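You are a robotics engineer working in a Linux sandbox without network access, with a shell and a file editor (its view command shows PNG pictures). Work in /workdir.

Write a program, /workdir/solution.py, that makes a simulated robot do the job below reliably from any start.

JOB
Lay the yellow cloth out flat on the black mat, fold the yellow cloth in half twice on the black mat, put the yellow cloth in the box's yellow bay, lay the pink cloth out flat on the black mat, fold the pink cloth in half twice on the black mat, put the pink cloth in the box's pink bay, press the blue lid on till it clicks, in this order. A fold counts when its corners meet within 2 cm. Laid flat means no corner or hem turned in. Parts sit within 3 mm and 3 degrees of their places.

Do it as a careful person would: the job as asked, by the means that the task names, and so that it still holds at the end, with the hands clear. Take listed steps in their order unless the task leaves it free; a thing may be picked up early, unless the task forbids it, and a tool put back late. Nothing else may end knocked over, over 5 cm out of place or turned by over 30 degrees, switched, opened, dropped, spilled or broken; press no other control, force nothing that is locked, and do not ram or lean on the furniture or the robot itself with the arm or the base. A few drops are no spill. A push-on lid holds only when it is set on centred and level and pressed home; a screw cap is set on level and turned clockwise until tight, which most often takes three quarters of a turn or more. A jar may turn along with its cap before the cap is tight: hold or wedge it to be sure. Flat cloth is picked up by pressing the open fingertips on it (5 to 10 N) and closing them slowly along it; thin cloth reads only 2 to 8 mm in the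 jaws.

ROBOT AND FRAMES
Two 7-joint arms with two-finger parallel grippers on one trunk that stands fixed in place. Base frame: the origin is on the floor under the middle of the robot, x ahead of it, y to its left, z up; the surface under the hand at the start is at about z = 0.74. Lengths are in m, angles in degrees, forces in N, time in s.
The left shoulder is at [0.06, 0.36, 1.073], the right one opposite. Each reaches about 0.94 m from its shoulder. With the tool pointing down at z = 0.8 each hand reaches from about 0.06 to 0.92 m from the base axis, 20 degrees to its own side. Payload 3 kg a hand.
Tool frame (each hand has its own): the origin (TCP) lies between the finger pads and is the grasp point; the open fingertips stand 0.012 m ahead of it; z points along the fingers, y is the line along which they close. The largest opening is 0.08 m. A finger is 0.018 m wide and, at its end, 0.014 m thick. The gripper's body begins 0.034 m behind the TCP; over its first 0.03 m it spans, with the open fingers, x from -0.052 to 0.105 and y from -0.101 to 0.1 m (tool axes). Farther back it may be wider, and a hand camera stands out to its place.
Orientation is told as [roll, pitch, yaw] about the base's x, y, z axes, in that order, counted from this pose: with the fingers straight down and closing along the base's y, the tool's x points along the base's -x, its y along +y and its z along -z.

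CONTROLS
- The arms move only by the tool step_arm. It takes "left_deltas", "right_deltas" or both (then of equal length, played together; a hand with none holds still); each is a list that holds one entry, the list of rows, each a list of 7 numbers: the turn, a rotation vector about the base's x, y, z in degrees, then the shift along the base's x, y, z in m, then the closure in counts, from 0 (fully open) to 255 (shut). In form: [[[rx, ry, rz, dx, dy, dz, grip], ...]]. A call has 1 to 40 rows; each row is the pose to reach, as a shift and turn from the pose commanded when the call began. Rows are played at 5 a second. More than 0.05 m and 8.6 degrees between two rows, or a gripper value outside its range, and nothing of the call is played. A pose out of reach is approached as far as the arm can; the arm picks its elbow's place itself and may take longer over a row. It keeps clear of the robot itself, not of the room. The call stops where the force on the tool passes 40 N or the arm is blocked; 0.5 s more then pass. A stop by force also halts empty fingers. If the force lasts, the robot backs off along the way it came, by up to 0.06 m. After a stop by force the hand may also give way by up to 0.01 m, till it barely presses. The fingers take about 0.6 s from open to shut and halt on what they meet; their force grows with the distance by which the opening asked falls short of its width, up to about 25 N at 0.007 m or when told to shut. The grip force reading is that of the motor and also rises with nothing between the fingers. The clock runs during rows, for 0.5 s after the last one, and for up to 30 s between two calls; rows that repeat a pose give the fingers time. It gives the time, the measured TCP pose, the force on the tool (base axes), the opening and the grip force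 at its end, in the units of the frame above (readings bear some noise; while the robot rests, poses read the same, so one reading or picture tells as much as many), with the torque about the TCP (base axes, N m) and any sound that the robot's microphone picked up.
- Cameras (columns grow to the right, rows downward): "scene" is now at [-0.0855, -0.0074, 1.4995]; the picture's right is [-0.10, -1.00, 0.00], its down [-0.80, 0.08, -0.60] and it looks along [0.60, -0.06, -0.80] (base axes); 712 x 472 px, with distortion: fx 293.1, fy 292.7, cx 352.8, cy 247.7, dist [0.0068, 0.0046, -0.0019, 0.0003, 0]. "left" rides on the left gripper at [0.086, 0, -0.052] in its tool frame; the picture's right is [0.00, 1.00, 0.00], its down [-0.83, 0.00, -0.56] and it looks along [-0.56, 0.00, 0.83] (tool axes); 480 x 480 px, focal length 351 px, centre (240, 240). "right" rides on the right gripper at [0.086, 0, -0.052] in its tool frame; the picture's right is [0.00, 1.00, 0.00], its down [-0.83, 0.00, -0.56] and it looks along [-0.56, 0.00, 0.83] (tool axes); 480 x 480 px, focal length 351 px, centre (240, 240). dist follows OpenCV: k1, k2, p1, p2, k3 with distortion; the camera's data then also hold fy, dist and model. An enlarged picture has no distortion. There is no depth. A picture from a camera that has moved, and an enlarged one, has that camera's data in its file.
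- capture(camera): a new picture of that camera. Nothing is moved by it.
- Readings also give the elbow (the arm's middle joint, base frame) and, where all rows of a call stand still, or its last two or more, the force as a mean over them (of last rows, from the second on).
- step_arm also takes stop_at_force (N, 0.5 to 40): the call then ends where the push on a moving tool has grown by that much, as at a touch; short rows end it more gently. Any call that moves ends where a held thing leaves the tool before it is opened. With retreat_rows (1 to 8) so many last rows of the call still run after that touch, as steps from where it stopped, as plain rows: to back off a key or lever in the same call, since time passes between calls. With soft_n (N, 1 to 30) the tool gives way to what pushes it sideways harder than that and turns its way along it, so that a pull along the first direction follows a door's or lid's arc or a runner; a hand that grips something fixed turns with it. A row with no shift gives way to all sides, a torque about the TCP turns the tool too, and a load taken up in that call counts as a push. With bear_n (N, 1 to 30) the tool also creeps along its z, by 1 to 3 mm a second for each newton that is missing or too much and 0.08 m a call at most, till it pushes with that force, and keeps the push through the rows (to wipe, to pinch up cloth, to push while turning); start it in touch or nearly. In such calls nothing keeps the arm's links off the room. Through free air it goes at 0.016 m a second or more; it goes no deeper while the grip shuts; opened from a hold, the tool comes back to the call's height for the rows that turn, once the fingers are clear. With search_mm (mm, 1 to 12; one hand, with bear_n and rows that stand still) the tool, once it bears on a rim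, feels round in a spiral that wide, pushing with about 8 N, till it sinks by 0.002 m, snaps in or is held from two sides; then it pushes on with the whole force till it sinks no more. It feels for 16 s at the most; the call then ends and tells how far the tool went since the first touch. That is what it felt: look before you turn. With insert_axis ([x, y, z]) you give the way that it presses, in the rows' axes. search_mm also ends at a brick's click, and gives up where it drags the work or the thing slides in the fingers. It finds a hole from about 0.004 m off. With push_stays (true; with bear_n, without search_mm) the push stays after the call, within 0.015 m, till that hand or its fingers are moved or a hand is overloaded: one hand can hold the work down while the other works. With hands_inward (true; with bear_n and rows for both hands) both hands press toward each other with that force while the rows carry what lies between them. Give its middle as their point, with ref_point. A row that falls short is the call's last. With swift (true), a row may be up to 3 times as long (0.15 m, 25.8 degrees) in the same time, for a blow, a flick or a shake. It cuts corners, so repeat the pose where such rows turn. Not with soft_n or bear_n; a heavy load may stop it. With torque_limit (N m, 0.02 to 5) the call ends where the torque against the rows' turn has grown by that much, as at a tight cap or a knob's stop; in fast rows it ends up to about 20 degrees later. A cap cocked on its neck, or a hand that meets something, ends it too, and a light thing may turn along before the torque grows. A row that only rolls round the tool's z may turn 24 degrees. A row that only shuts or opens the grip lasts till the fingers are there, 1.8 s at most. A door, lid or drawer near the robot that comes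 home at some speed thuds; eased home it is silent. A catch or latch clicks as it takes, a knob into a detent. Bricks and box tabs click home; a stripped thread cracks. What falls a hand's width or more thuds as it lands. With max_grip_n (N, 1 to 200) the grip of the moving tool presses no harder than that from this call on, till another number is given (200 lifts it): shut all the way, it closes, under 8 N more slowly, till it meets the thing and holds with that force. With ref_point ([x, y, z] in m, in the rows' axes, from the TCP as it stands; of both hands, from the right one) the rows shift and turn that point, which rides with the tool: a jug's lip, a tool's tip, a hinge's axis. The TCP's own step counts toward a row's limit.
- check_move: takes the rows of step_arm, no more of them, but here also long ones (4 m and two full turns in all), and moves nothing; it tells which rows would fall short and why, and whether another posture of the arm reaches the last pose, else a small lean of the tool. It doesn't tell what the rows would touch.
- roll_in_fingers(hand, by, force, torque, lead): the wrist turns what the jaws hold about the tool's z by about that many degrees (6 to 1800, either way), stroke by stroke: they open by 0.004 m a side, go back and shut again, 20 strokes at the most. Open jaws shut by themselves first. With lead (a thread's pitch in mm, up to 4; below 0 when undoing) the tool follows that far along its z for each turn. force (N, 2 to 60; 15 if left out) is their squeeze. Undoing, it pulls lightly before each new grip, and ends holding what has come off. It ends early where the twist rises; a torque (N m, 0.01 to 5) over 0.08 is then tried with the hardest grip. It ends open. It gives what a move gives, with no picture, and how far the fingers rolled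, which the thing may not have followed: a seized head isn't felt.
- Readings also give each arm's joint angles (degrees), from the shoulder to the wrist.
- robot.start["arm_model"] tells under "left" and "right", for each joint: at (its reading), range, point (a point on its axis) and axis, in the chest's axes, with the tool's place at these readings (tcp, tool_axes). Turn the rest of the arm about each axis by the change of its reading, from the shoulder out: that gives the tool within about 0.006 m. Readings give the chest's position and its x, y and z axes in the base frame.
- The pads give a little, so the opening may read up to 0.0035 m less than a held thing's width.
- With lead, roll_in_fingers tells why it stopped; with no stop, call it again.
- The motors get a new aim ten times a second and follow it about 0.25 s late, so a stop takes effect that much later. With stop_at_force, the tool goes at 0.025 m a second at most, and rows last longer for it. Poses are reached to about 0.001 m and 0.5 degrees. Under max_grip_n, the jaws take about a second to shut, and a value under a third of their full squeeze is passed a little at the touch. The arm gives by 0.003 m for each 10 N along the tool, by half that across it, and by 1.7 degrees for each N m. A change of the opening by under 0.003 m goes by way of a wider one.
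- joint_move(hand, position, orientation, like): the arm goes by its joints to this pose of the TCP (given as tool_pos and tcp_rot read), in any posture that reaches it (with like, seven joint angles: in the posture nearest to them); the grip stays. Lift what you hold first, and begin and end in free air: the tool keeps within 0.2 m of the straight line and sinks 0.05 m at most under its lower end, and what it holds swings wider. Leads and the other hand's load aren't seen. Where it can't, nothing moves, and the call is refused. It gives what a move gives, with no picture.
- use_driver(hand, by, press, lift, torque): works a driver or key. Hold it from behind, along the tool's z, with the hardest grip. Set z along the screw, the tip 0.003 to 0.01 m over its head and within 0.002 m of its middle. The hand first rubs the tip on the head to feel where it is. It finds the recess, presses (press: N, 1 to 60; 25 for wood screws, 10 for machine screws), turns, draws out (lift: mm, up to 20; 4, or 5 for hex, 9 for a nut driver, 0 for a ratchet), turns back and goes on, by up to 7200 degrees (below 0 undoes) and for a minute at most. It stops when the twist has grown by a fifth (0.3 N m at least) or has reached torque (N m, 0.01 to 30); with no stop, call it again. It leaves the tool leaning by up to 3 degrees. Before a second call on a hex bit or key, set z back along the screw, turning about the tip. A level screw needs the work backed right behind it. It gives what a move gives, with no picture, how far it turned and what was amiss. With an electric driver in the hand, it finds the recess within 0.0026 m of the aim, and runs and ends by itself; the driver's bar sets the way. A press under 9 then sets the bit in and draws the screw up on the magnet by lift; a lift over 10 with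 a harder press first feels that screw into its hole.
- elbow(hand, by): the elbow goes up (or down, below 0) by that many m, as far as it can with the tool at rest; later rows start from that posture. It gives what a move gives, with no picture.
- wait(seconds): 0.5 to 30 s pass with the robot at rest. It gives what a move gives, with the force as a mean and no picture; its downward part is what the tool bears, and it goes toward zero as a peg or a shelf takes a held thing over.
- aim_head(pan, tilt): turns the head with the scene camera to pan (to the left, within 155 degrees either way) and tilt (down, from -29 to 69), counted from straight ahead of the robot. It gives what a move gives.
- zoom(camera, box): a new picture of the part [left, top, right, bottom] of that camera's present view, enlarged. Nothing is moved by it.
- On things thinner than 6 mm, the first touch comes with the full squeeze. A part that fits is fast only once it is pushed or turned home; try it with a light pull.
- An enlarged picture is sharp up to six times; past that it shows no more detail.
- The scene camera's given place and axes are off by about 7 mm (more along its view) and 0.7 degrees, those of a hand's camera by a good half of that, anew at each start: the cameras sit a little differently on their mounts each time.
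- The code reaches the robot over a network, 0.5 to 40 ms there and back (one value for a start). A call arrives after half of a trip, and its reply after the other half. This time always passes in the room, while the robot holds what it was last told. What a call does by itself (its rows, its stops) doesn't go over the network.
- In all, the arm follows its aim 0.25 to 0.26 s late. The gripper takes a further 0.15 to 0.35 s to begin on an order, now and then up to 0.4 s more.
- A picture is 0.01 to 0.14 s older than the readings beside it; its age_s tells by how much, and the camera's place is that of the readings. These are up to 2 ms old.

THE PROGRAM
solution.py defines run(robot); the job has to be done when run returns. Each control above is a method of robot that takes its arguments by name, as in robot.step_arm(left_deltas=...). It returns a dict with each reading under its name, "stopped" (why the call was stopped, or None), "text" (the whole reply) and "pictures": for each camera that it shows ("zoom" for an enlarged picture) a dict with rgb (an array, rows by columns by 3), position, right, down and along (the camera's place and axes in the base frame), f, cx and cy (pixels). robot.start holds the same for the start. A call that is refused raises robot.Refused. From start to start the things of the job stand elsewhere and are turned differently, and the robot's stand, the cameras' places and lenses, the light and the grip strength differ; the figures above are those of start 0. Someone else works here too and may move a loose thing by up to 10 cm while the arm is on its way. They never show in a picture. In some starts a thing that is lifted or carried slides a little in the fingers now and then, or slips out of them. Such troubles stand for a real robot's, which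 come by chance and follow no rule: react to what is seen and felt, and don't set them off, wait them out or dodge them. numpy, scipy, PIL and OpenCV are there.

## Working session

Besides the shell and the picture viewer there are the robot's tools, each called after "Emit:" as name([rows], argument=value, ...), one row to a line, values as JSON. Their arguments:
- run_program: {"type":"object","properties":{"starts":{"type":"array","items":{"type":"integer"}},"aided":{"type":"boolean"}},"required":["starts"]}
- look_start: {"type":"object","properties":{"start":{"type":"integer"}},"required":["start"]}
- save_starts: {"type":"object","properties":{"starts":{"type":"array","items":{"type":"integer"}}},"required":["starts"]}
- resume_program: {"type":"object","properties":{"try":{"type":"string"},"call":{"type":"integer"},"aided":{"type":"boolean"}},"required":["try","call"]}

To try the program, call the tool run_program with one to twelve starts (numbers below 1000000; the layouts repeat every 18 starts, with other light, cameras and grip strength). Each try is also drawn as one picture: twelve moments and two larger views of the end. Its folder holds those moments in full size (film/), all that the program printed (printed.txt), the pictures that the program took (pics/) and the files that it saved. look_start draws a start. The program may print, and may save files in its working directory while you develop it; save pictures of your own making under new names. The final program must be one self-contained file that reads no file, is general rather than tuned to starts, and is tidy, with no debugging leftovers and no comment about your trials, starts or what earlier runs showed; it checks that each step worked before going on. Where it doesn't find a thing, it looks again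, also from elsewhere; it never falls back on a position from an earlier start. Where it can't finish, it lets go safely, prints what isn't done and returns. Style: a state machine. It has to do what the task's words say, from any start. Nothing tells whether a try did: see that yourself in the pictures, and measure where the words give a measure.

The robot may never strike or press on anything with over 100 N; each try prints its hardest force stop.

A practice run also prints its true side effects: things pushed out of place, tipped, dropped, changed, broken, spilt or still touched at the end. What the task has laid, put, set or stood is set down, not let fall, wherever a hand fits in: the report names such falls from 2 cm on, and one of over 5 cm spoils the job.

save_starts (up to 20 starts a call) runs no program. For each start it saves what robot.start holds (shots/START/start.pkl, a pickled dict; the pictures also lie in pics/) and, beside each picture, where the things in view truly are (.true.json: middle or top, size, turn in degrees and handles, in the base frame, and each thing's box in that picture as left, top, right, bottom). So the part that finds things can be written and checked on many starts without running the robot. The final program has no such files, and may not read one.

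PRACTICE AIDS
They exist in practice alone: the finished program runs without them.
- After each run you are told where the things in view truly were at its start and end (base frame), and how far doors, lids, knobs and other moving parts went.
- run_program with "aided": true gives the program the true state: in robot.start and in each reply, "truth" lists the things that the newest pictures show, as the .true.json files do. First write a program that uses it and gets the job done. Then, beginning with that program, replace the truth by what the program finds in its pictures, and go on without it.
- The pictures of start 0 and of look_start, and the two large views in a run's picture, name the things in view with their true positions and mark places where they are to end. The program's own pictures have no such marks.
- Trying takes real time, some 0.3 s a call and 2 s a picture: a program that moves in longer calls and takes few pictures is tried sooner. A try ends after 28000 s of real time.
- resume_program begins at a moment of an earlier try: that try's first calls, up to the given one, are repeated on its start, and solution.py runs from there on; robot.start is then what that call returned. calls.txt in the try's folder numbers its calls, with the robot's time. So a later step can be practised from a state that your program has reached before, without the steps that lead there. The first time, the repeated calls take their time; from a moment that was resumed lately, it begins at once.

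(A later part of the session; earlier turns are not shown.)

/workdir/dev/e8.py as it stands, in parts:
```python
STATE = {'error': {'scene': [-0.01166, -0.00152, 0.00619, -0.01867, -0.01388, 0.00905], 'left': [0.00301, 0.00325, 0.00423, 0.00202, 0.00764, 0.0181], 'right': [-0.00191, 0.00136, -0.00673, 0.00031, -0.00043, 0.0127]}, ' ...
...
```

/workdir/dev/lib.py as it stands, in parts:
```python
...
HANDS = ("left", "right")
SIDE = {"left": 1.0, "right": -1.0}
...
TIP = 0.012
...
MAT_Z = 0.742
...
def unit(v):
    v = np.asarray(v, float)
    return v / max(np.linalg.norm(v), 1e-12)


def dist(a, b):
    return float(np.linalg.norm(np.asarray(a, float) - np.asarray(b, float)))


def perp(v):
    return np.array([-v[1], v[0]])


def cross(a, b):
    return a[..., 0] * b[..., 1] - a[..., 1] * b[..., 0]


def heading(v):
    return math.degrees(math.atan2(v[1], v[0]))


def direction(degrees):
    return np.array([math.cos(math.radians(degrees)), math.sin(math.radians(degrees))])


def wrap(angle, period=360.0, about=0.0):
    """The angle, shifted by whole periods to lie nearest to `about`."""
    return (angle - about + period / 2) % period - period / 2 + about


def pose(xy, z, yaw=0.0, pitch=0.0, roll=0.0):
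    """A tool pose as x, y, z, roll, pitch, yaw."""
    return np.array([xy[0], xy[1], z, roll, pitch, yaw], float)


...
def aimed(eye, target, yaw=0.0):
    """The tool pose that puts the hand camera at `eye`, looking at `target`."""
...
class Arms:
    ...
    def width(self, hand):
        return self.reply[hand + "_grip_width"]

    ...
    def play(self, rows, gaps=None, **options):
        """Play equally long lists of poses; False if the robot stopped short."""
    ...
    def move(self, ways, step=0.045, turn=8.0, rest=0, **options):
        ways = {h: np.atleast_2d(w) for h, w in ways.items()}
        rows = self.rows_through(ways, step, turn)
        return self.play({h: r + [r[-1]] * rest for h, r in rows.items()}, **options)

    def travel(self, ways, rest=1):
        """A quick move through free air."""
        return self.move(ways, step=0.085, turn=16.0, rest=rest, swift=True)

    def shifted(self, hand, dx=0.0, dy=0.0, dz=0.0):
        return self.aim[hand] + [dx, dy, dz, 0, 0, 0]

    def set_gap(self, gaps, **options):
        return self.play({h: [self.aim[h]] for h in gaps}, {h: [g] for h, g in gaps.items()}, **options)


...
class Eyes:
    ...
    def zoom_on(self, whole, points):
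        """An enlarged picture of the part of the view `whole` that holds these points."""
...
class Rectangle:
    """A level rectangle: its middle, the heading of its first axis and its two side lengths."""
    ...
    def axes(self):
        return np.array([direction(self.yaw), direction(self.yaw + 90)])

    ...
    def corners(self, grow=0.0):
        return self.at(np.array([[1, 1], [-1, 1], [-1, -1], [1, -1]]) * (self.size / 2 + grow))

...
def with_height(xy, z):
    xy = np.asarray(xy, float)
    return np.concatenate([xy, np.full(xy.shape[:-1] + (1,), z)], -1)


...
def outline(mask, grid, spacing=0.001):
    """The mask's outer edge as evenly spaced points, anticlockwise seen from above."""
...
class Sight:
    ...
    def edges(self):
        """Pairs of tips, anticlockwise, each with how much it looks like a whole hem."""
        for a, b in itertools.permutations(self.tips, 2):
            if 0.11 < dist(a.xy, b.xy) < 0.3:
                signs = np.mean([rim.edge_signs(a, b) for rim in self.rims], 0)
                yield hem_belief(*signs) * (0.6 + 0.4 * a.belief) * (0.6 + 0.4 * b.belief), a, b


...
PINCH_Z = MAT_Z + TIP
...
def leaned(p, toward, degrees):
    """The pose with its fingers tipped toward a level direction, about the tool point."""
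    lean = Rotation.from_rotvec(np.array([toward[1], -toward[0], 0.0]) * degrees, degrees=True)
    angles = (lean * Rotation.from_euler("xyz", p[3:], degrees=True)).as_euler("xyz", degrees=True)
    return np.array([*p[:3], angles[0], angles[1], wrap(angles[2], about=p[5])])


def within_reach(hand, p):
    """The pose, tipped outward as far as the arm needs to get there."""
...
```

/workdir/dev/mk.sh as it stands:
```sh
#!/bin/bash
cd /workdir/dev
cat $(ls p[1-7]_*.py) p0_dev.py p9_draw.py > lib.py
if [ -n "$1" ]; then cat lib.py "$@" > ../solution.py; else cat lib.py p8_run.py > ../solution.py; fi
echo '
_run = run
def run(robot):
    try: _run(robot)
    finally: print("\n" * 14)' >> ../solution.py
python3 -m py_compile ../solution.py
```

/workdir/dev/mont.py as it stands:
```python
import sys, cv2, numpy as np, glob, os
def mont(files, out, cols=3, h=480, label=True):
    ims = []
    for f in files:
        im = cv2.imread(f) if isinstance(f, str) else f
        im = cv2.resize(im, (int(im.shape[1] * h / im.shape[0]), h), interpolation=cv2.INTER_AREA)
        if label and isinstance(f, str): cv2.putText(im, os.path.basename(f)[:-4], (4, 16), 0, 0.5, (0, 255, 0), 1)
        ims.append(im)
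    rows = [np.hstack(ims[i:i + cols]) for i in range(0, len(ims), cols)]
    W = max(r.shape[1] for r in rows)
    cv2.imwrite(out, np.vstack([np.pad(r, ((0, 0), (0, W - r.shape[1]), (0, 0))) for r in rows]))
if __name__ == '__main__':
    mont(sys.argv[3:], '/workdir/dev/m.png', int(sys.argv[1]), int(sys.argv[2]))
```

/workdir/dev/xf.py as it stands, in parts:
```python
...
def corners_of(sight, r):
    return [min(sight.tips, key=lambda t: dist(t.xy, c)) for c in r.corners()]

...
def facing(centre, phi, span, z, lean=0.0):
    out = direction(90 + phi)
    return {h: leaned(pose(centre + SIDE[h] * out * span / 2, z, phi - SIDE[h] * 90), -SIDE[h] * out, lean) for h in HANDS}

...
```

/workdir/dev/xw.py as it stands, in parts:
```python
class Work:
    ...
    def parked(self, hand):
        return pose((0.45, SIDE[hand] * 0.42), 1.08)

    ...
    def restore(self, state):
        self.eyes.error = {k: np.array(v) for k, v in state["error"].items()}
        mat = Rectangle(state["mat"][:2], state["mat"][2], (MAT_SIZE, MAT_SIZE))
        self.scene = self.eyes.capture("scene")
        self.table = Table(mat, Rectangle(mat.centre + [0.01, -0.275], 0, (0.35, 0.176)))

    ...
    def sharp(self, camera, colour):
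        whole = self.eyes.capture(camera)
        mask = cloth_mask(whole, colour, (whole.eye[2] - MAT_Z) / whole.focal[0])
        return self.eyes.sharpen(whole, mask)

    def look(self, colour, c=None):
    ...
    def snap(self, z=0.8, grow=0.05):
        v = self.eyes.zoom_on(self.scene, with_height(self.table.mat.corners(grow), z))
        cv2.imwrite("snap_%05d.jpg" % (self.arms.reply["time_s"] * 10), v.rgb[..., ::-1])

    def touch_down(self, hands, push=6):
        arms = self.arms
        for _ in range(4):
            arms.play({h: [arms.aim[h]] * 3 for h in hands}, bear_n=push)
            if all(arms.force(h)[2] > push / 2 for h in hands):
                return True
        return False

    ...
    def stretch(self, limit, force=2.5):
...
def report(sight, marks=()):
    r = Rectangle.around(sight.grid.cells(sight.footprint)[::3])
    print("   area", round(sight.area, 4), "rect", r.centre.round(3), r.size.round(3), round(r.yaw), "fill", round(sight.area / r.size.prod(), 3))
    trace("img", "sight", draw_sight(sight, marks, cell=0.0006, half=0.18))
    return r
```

Emit:
resume_program(try="010_start5", call=96)

```text
start 5: the program ran to its end; ended at 172 s after 58 calls; force stops 0; side effects: none; picture: runs/012_start5/film.png
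truly, at the start (base frame, m): yellow cloth middle [0.465, 0.298, 0.761]; black mat top [0.545, 0.02, 0.742], turned -90.0 degrees; box's yellow bay top [0.467, -0.255, 0.744], turned -90.0 degrees; pink cloth middle [0.687, 0.281, 0.758]; box's pink bay top [0.642, -0.255, 0.744], turned -90.0 degrees; blue lid middle [0.563, -0.49, 0.757], turned 86.0 degrees; grey wipe box middle [0.555, -0.255, 0.76], turned -90.0 degrees
truly, at the end (base frame, m): yellow cloth middle [0.548, 0.031, 0.747]; black mat top [0.545, 0.02, 0.742], turned -90.0 degrees; box's yellow bay top [0.467, -0.255, 0.744], turned -90.0 degrees; pink cloth middle [0.687, 0.281, 0.758]; box's pink bay top [0.642, -0.255, 0.744], turned -90.0 degrees; blue lid middle [0.563, -0.49, 0.757], turned 86.0 degrees; grey wipe box middle [0.555, -0.255, 0.76], turned -90.0 degrees
.079, 0.899] [0, -24, 120] F[0, 0, 0] w0.0795 g0  
   . t=151.4 L [0.572, 0.06, 0.756] [0, 0, -33] F[1, 1, 6] w0.0303 g0 R [0.662, -0.079, 0.899] [0, -24, 120] F[0, 0, 0] w0.0795 g0 {'bear_n': 6} 
   . t=152.9 L [0.572, 0.059, 0.756] [0, 0, -34] F[-2, -1, 6] w0.0147 g1 R [0.662, -0.079, 0.9] [0, -24, 120] F[0, -1, -1] w0.0795 g0 {'bear_n': 6} 
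   . t=154.6 L [0.572, 0.062, 0.756] [0, 0, -33] F[0, -1, 6] w0.0022 g27 R [0.662, -0.079, 0.899] [0, -24, 120] F[0, -1, 0] w0.0795 g0 {'bear_n': 6} 
   . t=155.5 L [0.572, 0.062, 0.788] [0, 0, -33] F[0, 0, -1] w0.0022 g26 R [0.663, -0.079, 0.899] [0, -24, 120] F[0, 0, 0] w0.0795 g0  
   . t=156.7 L [0.58, 0.074, 0.758] [0, 0, -33] F[0, -1, -1] w0.0022 g27 R [0.663, -0.079, 0.899] [0, -24, 120] F[0, 0, 0] w0.0795 g0  
   . t=157.8 L [0.58, 0.074, 0.758] [0, 0, -33] F[0, -1, 0] w0.0302 g0 R [0.663, -0.079, 0.899] [0, -24, 120] F[0, 0, 0] w0.0795 g0  
   . t=158.7 L [0.58, 0.075, 0.808] [0, 0, -33] F[0, 1, 0] w0.0302 g0 R [0.663, -0.079, 0.899] [0, -24, 120] F[1, 0, 0] w0.0795 g0  
   . t=160.7 L [0.464, -0.014, 0.898] [0, 0, -30] F[0, 0, 0] w0.0302 g0 R [0.548, -0.16, 0.898] [0, -24, 120] F[1, 0, 0] w0.0795 g0 {'swift': True} 
TRIAL 3 0.045 -0.01 1 1
   . t=161.8 L [0.479, 0.008, 0.797] [1, 0, -34] F[2, 2, 1] w0.0350 g0 R [0.549, -0.161, 0.898] [0, -24, 120] F[0, -1, 0] w0.0795 g0 {'swift': True} 
   . t=162.9 L [0.478, 0.008, 0.761] [1, 0, -34] F[-1, 0, 0] w0.0350 g0 R [0.548, -0.161, 0.898] [0, -24, 120] F[0, 1, -1] w0.0795 g0  
   . t=164.0 L [0.478, 0.008, 0.756] [1, 0, -34] F[-1, 1, 7] w0.0350 g0 R [0.548, -0.161, 0.898] [0, -24, 120] F[0, 0, 0] w0.0795 g0 {'bear_n': 6} 
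   . t=165.9 L [0.483, 0.015, 0.756] [1, 0, -34] F[-1, -1, 6] w0.0201 g0 R [0.548, -0.161, 0.898] [0, -24, 120] F[-1, 0, 0] w0.0795 g0 {'bear_n': 6} 
   . t=167.2 L [0.488, 0.023, 0.756] [1, 0, -33] F[0, -2, 6] w0.0000 g32 R [0.548, -0.161, 0.898] [0, -24, 120] F[0, 1, 1] w0.0795 g0 {'bear_n': 6} 
   . t=168.2 L [0.487, 0.024, 0.788] [1, 0, -33] F[0, 0, -1] w0.0000 g33 R [0.549, -0.161, 0.898] [0, -24, 120] F[0, 0, 0] w0.0795 g0  
   . t=169.5 L [0.468, -0.006, 0.758] [1, 0, -33] F[0, 0, 1] w0.0000 g34 R [0.548, -0.161, 0.898] [0, -24, 120] F[0, -1, 0] w0.0795 g0  
   . t=170.6 L [0.468, -0.005, 0.758] [1, 0, -33] F[1, 0, 0] w0.0301 g0 R [0.548, -0.161, 0.898] [0, -24, 120] F[1, 0, 2] w0.0795 g0  
   . t=171.5 L [0.468, -0.006, 0.809] [1, 0, -33] F[-1, 0, 0] w0.0301 g0 R [0.548, -0.161, 0.898] [0, -24, 120] F[0, 1, 0] w0.0795 g0
```

```bash
cd /workdir/runs; d=$(ls -d 0*|tail -1); python3 ../dev/mont.py 4 420 $d/w_*; grep 'TRIAL\|bear_n' $d/printed.txt | sed 's/R \[.*g0//' | cut -c1-120
```

```text
TRIAL 1 0.025 0.005 2 1
   . t=138.4 L [0.618, -0.053, 0.756] [-2, 0, -124] F[0, 0, 0] w0.0302 g0  {'bear_n': 6} 
   . t=139.5 L [0.618, -0.053, 0.756] [-2, 0, -124] F[0, 1, 6] w0.0303 g0  {'bear_n': 6} 
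   . t=140.8 L [0.613, -0.05, 0.756] [-2, 0, -124] F[3, -2, 5] w0.0150 g3  {'bear_n': 6} 
   . t=142.1 L [0.606, -0.044, 0.757] [-2, 0, -123] F[3, -1, 4] w0.0025 g13  {'bear_n': 6} 
TRIAL 2 0.025 0.005 0 0
   . t=151.4 L [0.572, 0.06, 0.756] [0, 0, -33] F[1, 1, 6] w0.0303 g0  {'bear_n': 6} 
   . t=152.9 L [0.572, 0.059, 0.756] [0, 0, -34] F[-2, -1, 6] w0.0147 g1  {'bear_n': 6} 
   . t=154.6 L [0.572, 0.062, 0.756] [0, 0, -33] F[0, -1, 6] w0.0022 g27  {'bear_n': 6} 
TRIAL 3 0.045 -0.01 1 1
   . t=164.0 L [0.478, 0.008, 0.756] [1, 0, -34] F[-1, 1, 7] w0.0350 g0  {'bear_n': 6} 
   . t=165.9 L [0.483, 0.015, 0.756] [1, 0, -34] F[-1, -1, 6] w0.0201 g0  {'bear_n': 6} 
   . t=167.2 L [0.488, 0.023, 0.756] [1, 0, -33] F[0, -2, 6] w0.0000 g32  {'bear_n': 6} 
```

View /workdir/dev/m.png

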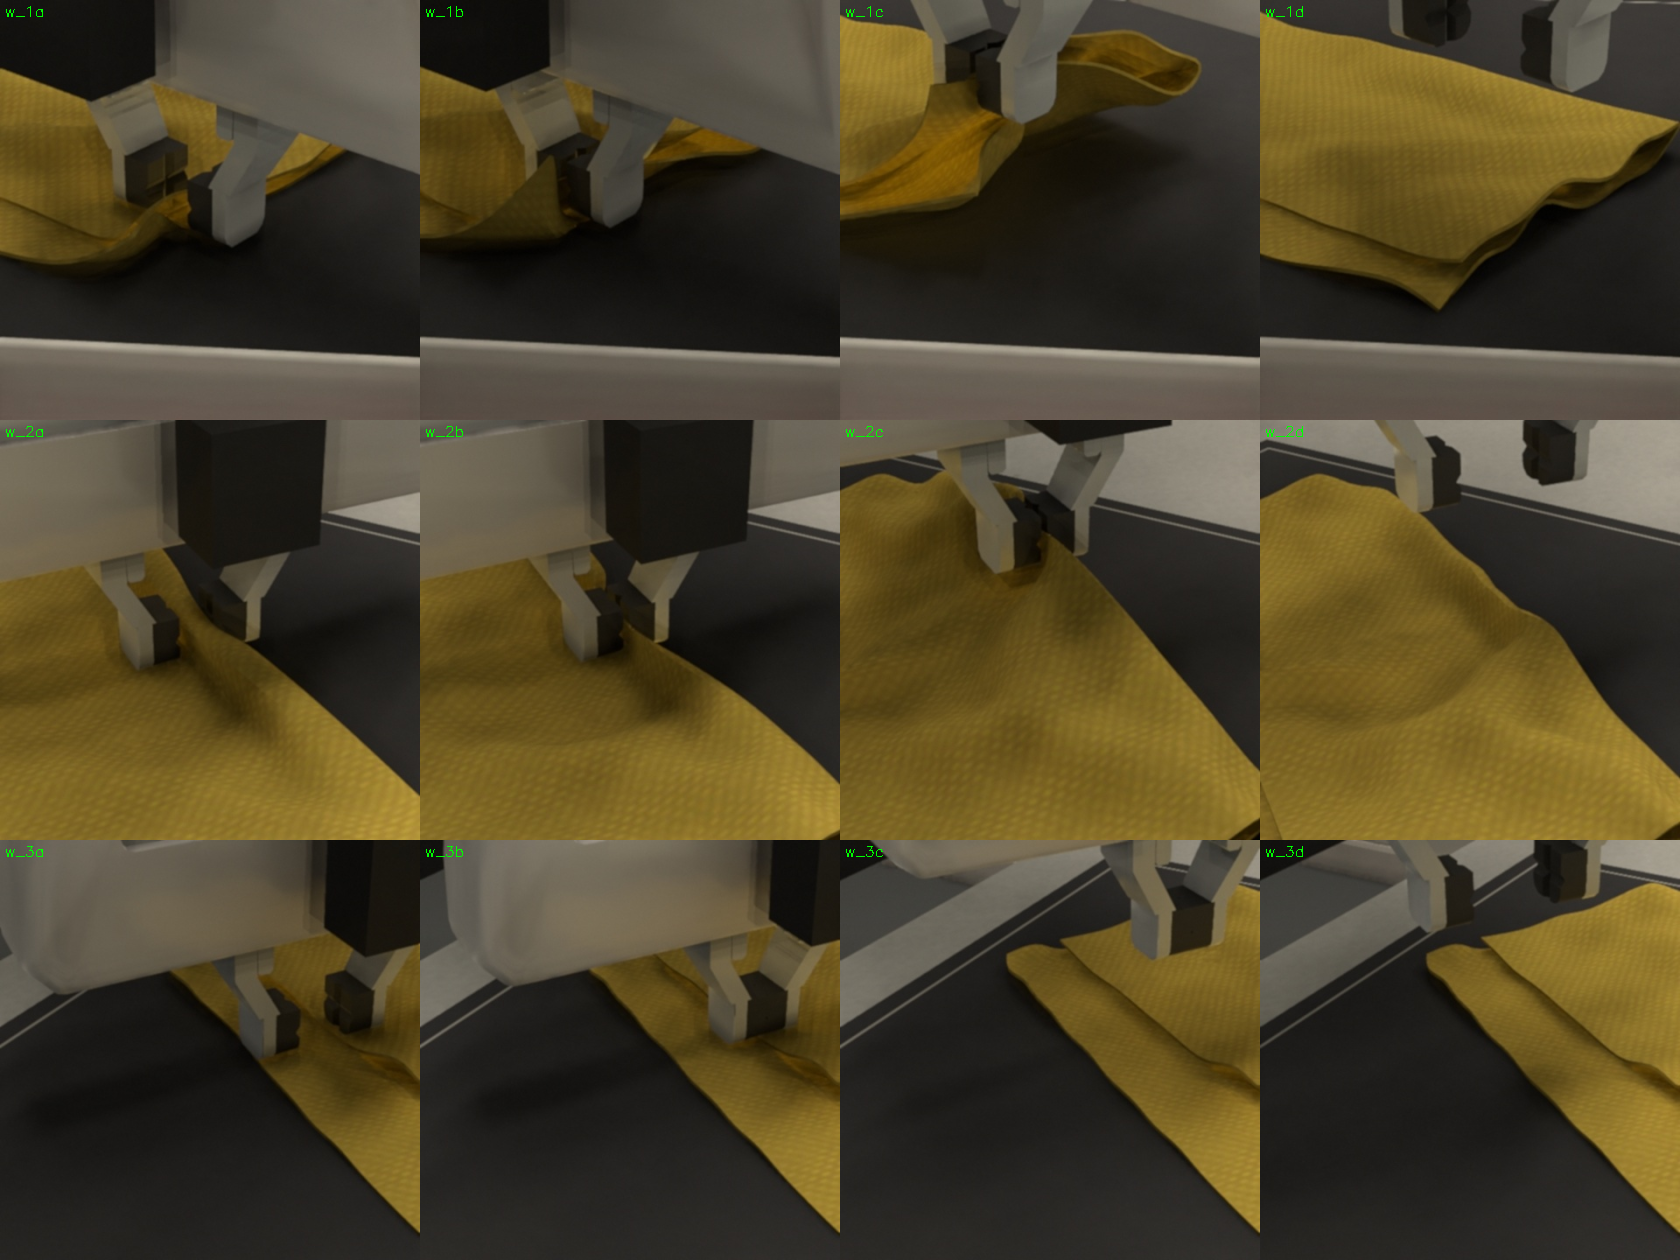

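```bash
cd /workdir/dev; cat > xs.py <<'E'

def scoop(w, edges, outs, yaws, reach=0.022, clear=0.005, roll=1.0, push=6, steps=6):
    arms = w.arms; gap = reach + clear
    poses = {h: leaned(pose(edges[h] - outs[h] * (reach - clear) / 2, PINCH_Z + 0.001, yaws[h]), -outs[h], roll) for h in edges}
    for h in poses: arms.gap[h] = gap
    ways = {h: [p + [0, 0, 0.06, 0, 0, 0]] for h, p in poses.items()}
    for h in HANDS:
        if h not in poses: ways[h] = [w.parked(h)]
    arms.travel(ways, rest=0)
    arms.move({h: [p + [0, 0, dz, 0, 0, 0] for dz in (0.03, 0.014, 0.008)] for h, p in poses.items()})
    w.touch_down(poses, push)
    print("   moments", {h: round(float(np.array(arms.reply[h + "_moment"])[:2] @ perp(outs[h])), 3) for h in poses})
    gaps = np.linspace(gap, 0, steps + 1)[1:]
    start = {h: arms.aim[h].copy() for h in poses}
    for _ in range(3):
        left = [g for g in gaps if g < max(arms.width(h) for h in poses) - 0.002] or [0.0]
        if arms.play({h: [start[h] + [*(-outs[h] * (gap - g) / 2), 0, 0, 0, 0] for g in left] for h in poses}, {h: left for h in poses}, bear_n=push): break
    print("   widths", [arms.width(h) for h in poses])

def near_view(w, name, target, z=0.76, half=0.1):
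    v = w.eyes.zoom_on(w.scene, with_height(Rectangle(target, 0, (2 * half, 2 * half)).corners(), z))
    cv2.imwrite("snap_%05d_%s.jpg" % (w.arms.reply["time_s"] * 10, name), v.rgb[..., ::-1])

def edge_points(sight, a, b, margin):
    """Points of the outline between corner a and corner b, `margin` from each."""
    pts = outline(sight.footprint, sight.grid); u = unit(b - a); res = []
    for q in (a + u * margin, b - u * margin):
        d = pts - q
        res.append(pts[np.argmin(np.abs(d @ u) * 5 + np.abs(cross(u, d)))])
    return res

def relay(w, sight, a, b, L=0.24, tilt=15, reach=0.022, margin=0.018):
    arms = w.arms; c = w.table.mat.centre
    a, b = sorted((a, b), key=lambda p: -p[1])
    phi = wrap(heading(a - b) - 90); way = np.sign(direction(phi) @ (a - sight.centre)); out = way * direction(phi)
    scoop(w, dict(zip(HANDS, edge_points(sight, a, b, margin))), {h: out for h in HANDS}, {h: phi - SIDE[h] * 90 for h in HANDS}, reach)
    span = dist(arms.aim["left"][:2], arms.aim["right"][:2])
    def at(along, z, lean=0.0):
        ps = {h: leaned(p, [-way, 0], lean) for h, p in facing(c + [along * way, 0], 0, span, z).items()}
        return ps if z < 0.8 else {h: within_reach(h, p) for h, p in ps.items()}
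    mid = {h: arms.shifted(h, *(-out * 0.08), 0.1) for h in HANDS}
    arms.move({h: [mid[h], at(-0.17, 1.0)[h]] for h in HANDS})
    span = (w.stretch(0.24, 1.5) or span) - 0.003
    w.eyes.zoom_on(w.scene, with_height(w.table.mat.corners(0.02) + [-0.17 * way, 0], 0.92))
    end = L / 2 - reach
    arms.move({h: [at(-0.16, 0.985)[h], at(end - 0.015, PINCH_Z + 0.02, tilt)[h], at(end, PINCH_Z + 0.009, tilt)[h]] for h in HANDS})
    let_go(w, HANDS, np.array([way, 0]))

def let_go(w, hands, go, gap=0.025):
    arms = w.arms
    arms.set_gap({h: gap for h in hands})
    arms.move({h: [arms.shifted(h, *(go * 0.012), 0.012), arms.shifted(h, *(go * 0.025), 0.04), arms.shifted(h, *(go * 0.025), 0.08)] for h in hands})

def carry_over(w, targets, go, reach, tilt=15, rise=0.9, last=0.009):
    arms = w.arms; ways = {}
    for h, target in targets.items():
        p = arms.aim[h]; end = target - go * reach; R = dist(p[:2], end) / 2
        ways[h] = []
        for t in np.linspace(0, 1, 13)[1:]:
            share = 0.5 * (t + (1 - math.cos(math.pi * t)) / 2)
            z = PINCH_Z + last * t + rise * R * math.sin(math.pi * t)
            ways[h].append(leaned(pose(p[:2] + (end - p[:2]) * share, z, p[5]), -go, tilt * t))
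    arms.move({h: v[:7] for h, v in ways.items()})
    w.snap()
    arms.move({h: v[7:] for h, v in ways.items()})
    w.snap()
    let_go(w, list(targets), go)

def fold1(w, sight, r, way, reach=0.022, margin=0.018):
    cs = [t.xy for t in corners_of(sight, r)]
    a, b, ta, tb = (cs[1], cs[2], cs[0], cs[3]) if way > 0 else (cs[0], cs[3], cs[1], cs[2])
    phi = wrap(heading(a - b) - 90); go = way * direction(phi)
    scoop(w, dict(zip(HANDS, edge_points(sight, a, b, margin))), {h: -go for h in HANDS}, {h: phi - SIDE[h] * 90 for h in HANDS}, reach)
    u = unit(ta - tb); half = dist(w.arms.aim["left"][:2], w.arms.aim["right"][:2]) / 2
    carry_over(w, {h: (ta + tb) / 2 + SIDE[h] * u * half for h in HANDS}, go, reach)

def fold2(w, sight, r, hem_side, reach=0.025, off=0.04):
    long = int(np.argmax(r.size)); go = r.axes[long] * np.sign(r.axes[long][1]); side = perp(go) * np.sign(perp(go) @ hem_side)
    a, b, ta, tb = [min(sight.tips, key=lambda t: dist(t.xy, r.centre + go * i * r.size.max() / 2 + side * j * r.size.min() / 2)).xy for i, j in ((-1, 1), (-1, -1), (1, 1), (1, -1))]
    e = edge_points(sight, a, b, off)[0]
    scoop(w, {"right": e}, {"right": -go}, {"right": wrap(heading(go) + 90, 180, 45)}, reach, roll=2.0)
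    carry_over(w, {"right": edge_points(sight, ta, tb, off)[0]}, go, reach, last=0.012)
    return go

def stow(w, sight, r, out, bay, reach=0.025):
    arms = w.arms; h = "right"
    k = int(np.argmax(np.abs(r.axes @ out))); out = r.axes[k] * np.sign(r.axes[k] @ out); depth = r.size[k]
    pts = outline(sight.footprint, sight.grid); d = pts - r.centre
    e = pts[np.argmin(np.abs(cross(out, d)) + (d @ out < 0))]
    scoop(w, {h: e}, {h: out}, {h: wrap(heading(out) + 90, 180, 45)}, reach, roll=4.0)
    go = direction(round(heading(out) / 90) * 90); yaw = wrap(heading(go) + 90, 180, arms.aim[h][5])
    hang = depth - reach; floor = 0.744 + TIP
    arms.move({h: [arms.shifted(h, *(-out * 0.03), 0.05), arms.shifted(h, *(-out * 0.05), hang + 0.07)]}, step=0.03)
    w.snap()
    start = bay - go * 0.06
    arms.move({h: leaned(pose(start, floor + hang + 0.06, yaw), -go, 20)}, rest=3)
    near_view(w, "hang", start, 0.82, 0.13)
    end = bay + go * (depth / 2 - reach)
    arms.move({h: [leaned(pose(start, floor + hang + 0.005, yaw), -go, 20), leaned(pose((start + end) / 2, floor + hang / 2, yaw), -go, 15)]}, step=0.02)
    near_view(w, "half", bay, 0.78, 0.13)
    arms.move({h: leaned(pose(end, floor + 0.012, yaw), -go, 5)}, step=0.015)
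    near_view(w, "down", bay, 0.78, 0.13)
    let_go(w, [h], go * 0.3)
    arms.travel({h: aimed([bay[0] - 0.02, bay[1], 1.0], [*bay, MAT_Z])})
    cv2.imwrite("99_sight.jpg", w.sharp(h, sight.colour).rgb[::-1, ::-1, ::-1])
E
head -1 e8.py > e10.py; cat >> e10.py <<'E'
def run(robot):
    w = Work(robot); w.restore(STATE); colour = "yellow"
    s = w.look(colour); r = report(s)
    cs = corners_of(s, r)
    relay(w, s, cs[1].xy, cs[2].xy)
    s = w.look(colour); r = report(s)
    fold1(w, s, r, 1)
    s = w.look(colour); r = report(s)
    go = fold2(w, s, r, np.array([1.0, 0]))
    s = w.look(colour); r = report(s)
    stow(w, s, r, -go, np.array([0.467, -0.255]))
E
./mk.sh xw.py xf.py xs.py e10.py; sed -i 's/finally: print("\\n" \* 14)/finally: print(" " * 2500 + ".")/' mk.sh; ./mk.sh xw.py xf.py xs.py e10.py; cat > log.sh <<'E'
#!/bin/bash
# log.sh dir : non-step lines + stops
grep -v '^   \. \|^saved\|option\|STATE\|^ *\.$\|^ *$' $1/printed.txt | cut -c1-${2:-140} | tr '\n' ';' | tr -s ' '; echo
grep 'STOP\|out of reach' $1/printed.txt | grep -v 'as much as' | sed 's/the readings are.*//' | cut -c1-330
E
chmod +x log.sh
```

```text
(no output)
```

Emit:
resume_program(try="010_start5", call=72)

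```text
start 5: the program ran to its end; ended at 186 s after 95 calls; force stops 2, the hardest at 40 N; side effects: none; picture: runs/013_start5/film.png
truly, at the start (base frame, m): yellow cloth middle [0.465, 0.298, 0.761]; black mat top [0.545, 0.02, 0.742], turned -90.0 degrees; box's yellow bay top [0.467, -0.255, 0.744], turned -90.0 degrees; pink cloth middle [0.687, 0.281, 0.758]; box's pink bay top [0.642, -0.255, 0.744], turned -90.0 degrees; blue lid middle [0.563, -0.49, 0.757], turned 86.0 degrees; grey wipe box middle [0.555, -0.255, 0.76], turned -90.0 degrees
truly, at the end (base frame, m): yellow cloth middle [0.49, -0.203, 0.766]; black mat top [0.545, 0.02, 0.742], turned -90.0 degrees; box's yellow bay top [0.467, -0.255, 0.744], turned -90.0 degrees; pink cloth middle [0.687, 0.281, 0.758]; box's pink bay top [0.642, -0.255, 0.744], turned -90.0 degrees; blue lid middle [0.563, -0.49, 0.757], turned 86.0 degrees; grey wipe box middle [0.555, -0.255, 0.76], turned -90.0 degrees; folded work t-shirt middle [0.575, 0.678, 0.769], turned -89.0 degrees; folded work t-shirt middle [0.571, 0.668, 0.749], turned -91.0 degrees; yellow knob middle [0.565, -0.665, 0.749], turned -160.0 degrees
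                                                                                                                                                                                                                                                                                                                                                                                                                                                                                                                                                                                                                                                                                                                                                                                                                                                                                                                                                                                                                                                                                                                                                                                                                                                                                                                                                                                                                                                                                                                                                                                                                                                                                                                                                                                                                                                                                                                                                                                                                                                                                                                                                                                                                                                                                                                                                                                                                                                                                                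                                                                                                  .
```

```bash
cd /workdir/runs; d=$(ls -d 0*|tail -1); python3 ../dev/mont.py 5 400 $d/*sight.jpg; cp ../dev/m.png ../dev/m0.png; python3 ../dev/mont.py 4 300 $d/snap*;  ../dev/log.sh $d; cd ../dev; python3 -c "
import cv2,numpy as np
a,b=cv2.imread('m0.png'),cv2.imread('m.png');W=max(a.shape[1],b.shape[1])
cv2.imwrite('m.png',np.vstack([np.pad(r,((0,0),(0,W-r.shape[1]),(0,0))) for r in (a,b)]))"
```

```text
 area 0.0488 rect [0.551 0.023] [0.244 0.229] -4 fill 0.873; moments {'left': 0.091, 'right': 0.08}; widths [0.0068, 0.0018]; span 0.23998816183443838 False; area 0.0274 rect [0.563 0.045] [0.241 0.219] 2 fill 0.52; moments {'left': -0.033, 'right': 0.045}; widths [0.0001, 0.0]; area 0.028 rect [0.562 0.046] [0.242 0.216] 2 fill 0.535; moments {'right': 0.08}; widths [0.0077]; area 0.019 rect [0.614 0.047] [0.138 0.215] 1 fill 0.639; moments {'right': 0.102}; widths [0.0019];
   . t=110.5 L [0.49, 0.121, 0.79] [1, 0, -97] F[-1, -1, 2] w0.0019 g43 R [0.474, -0.069, 0.789] [-1, 0, 84] F[0, -1, 2] w0.0001 g33  STOP:stopped in row 3 (right hand): the held thing left the tool; the commanded pose is now the measured one
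   . t=127.9 L [0.536, 0.137, 0.974] [-18, 24, -21] F[0, 2, 0] w0.0372 g5 R [0.538, -0.042, 0.978] [18, 24, 27] F[-1, -2, 1] w0.0266 g0 {'swift': True} STOP:stopped in row 4 (left hand): the force on the tool passed its limit at 40 N (
   . t=129.1 L [0.52, 0.146, 0.931] [-17, 17, -35] F[0, 0, 0] w0.0270 g0 R [0.524, -0.022, 0.933] [17, 17, 45] F[0, -2, 0] w0.0266 g0  STOP:stopped in row 4 (right hand): the force on the tool passed its limit at 40 N (
```

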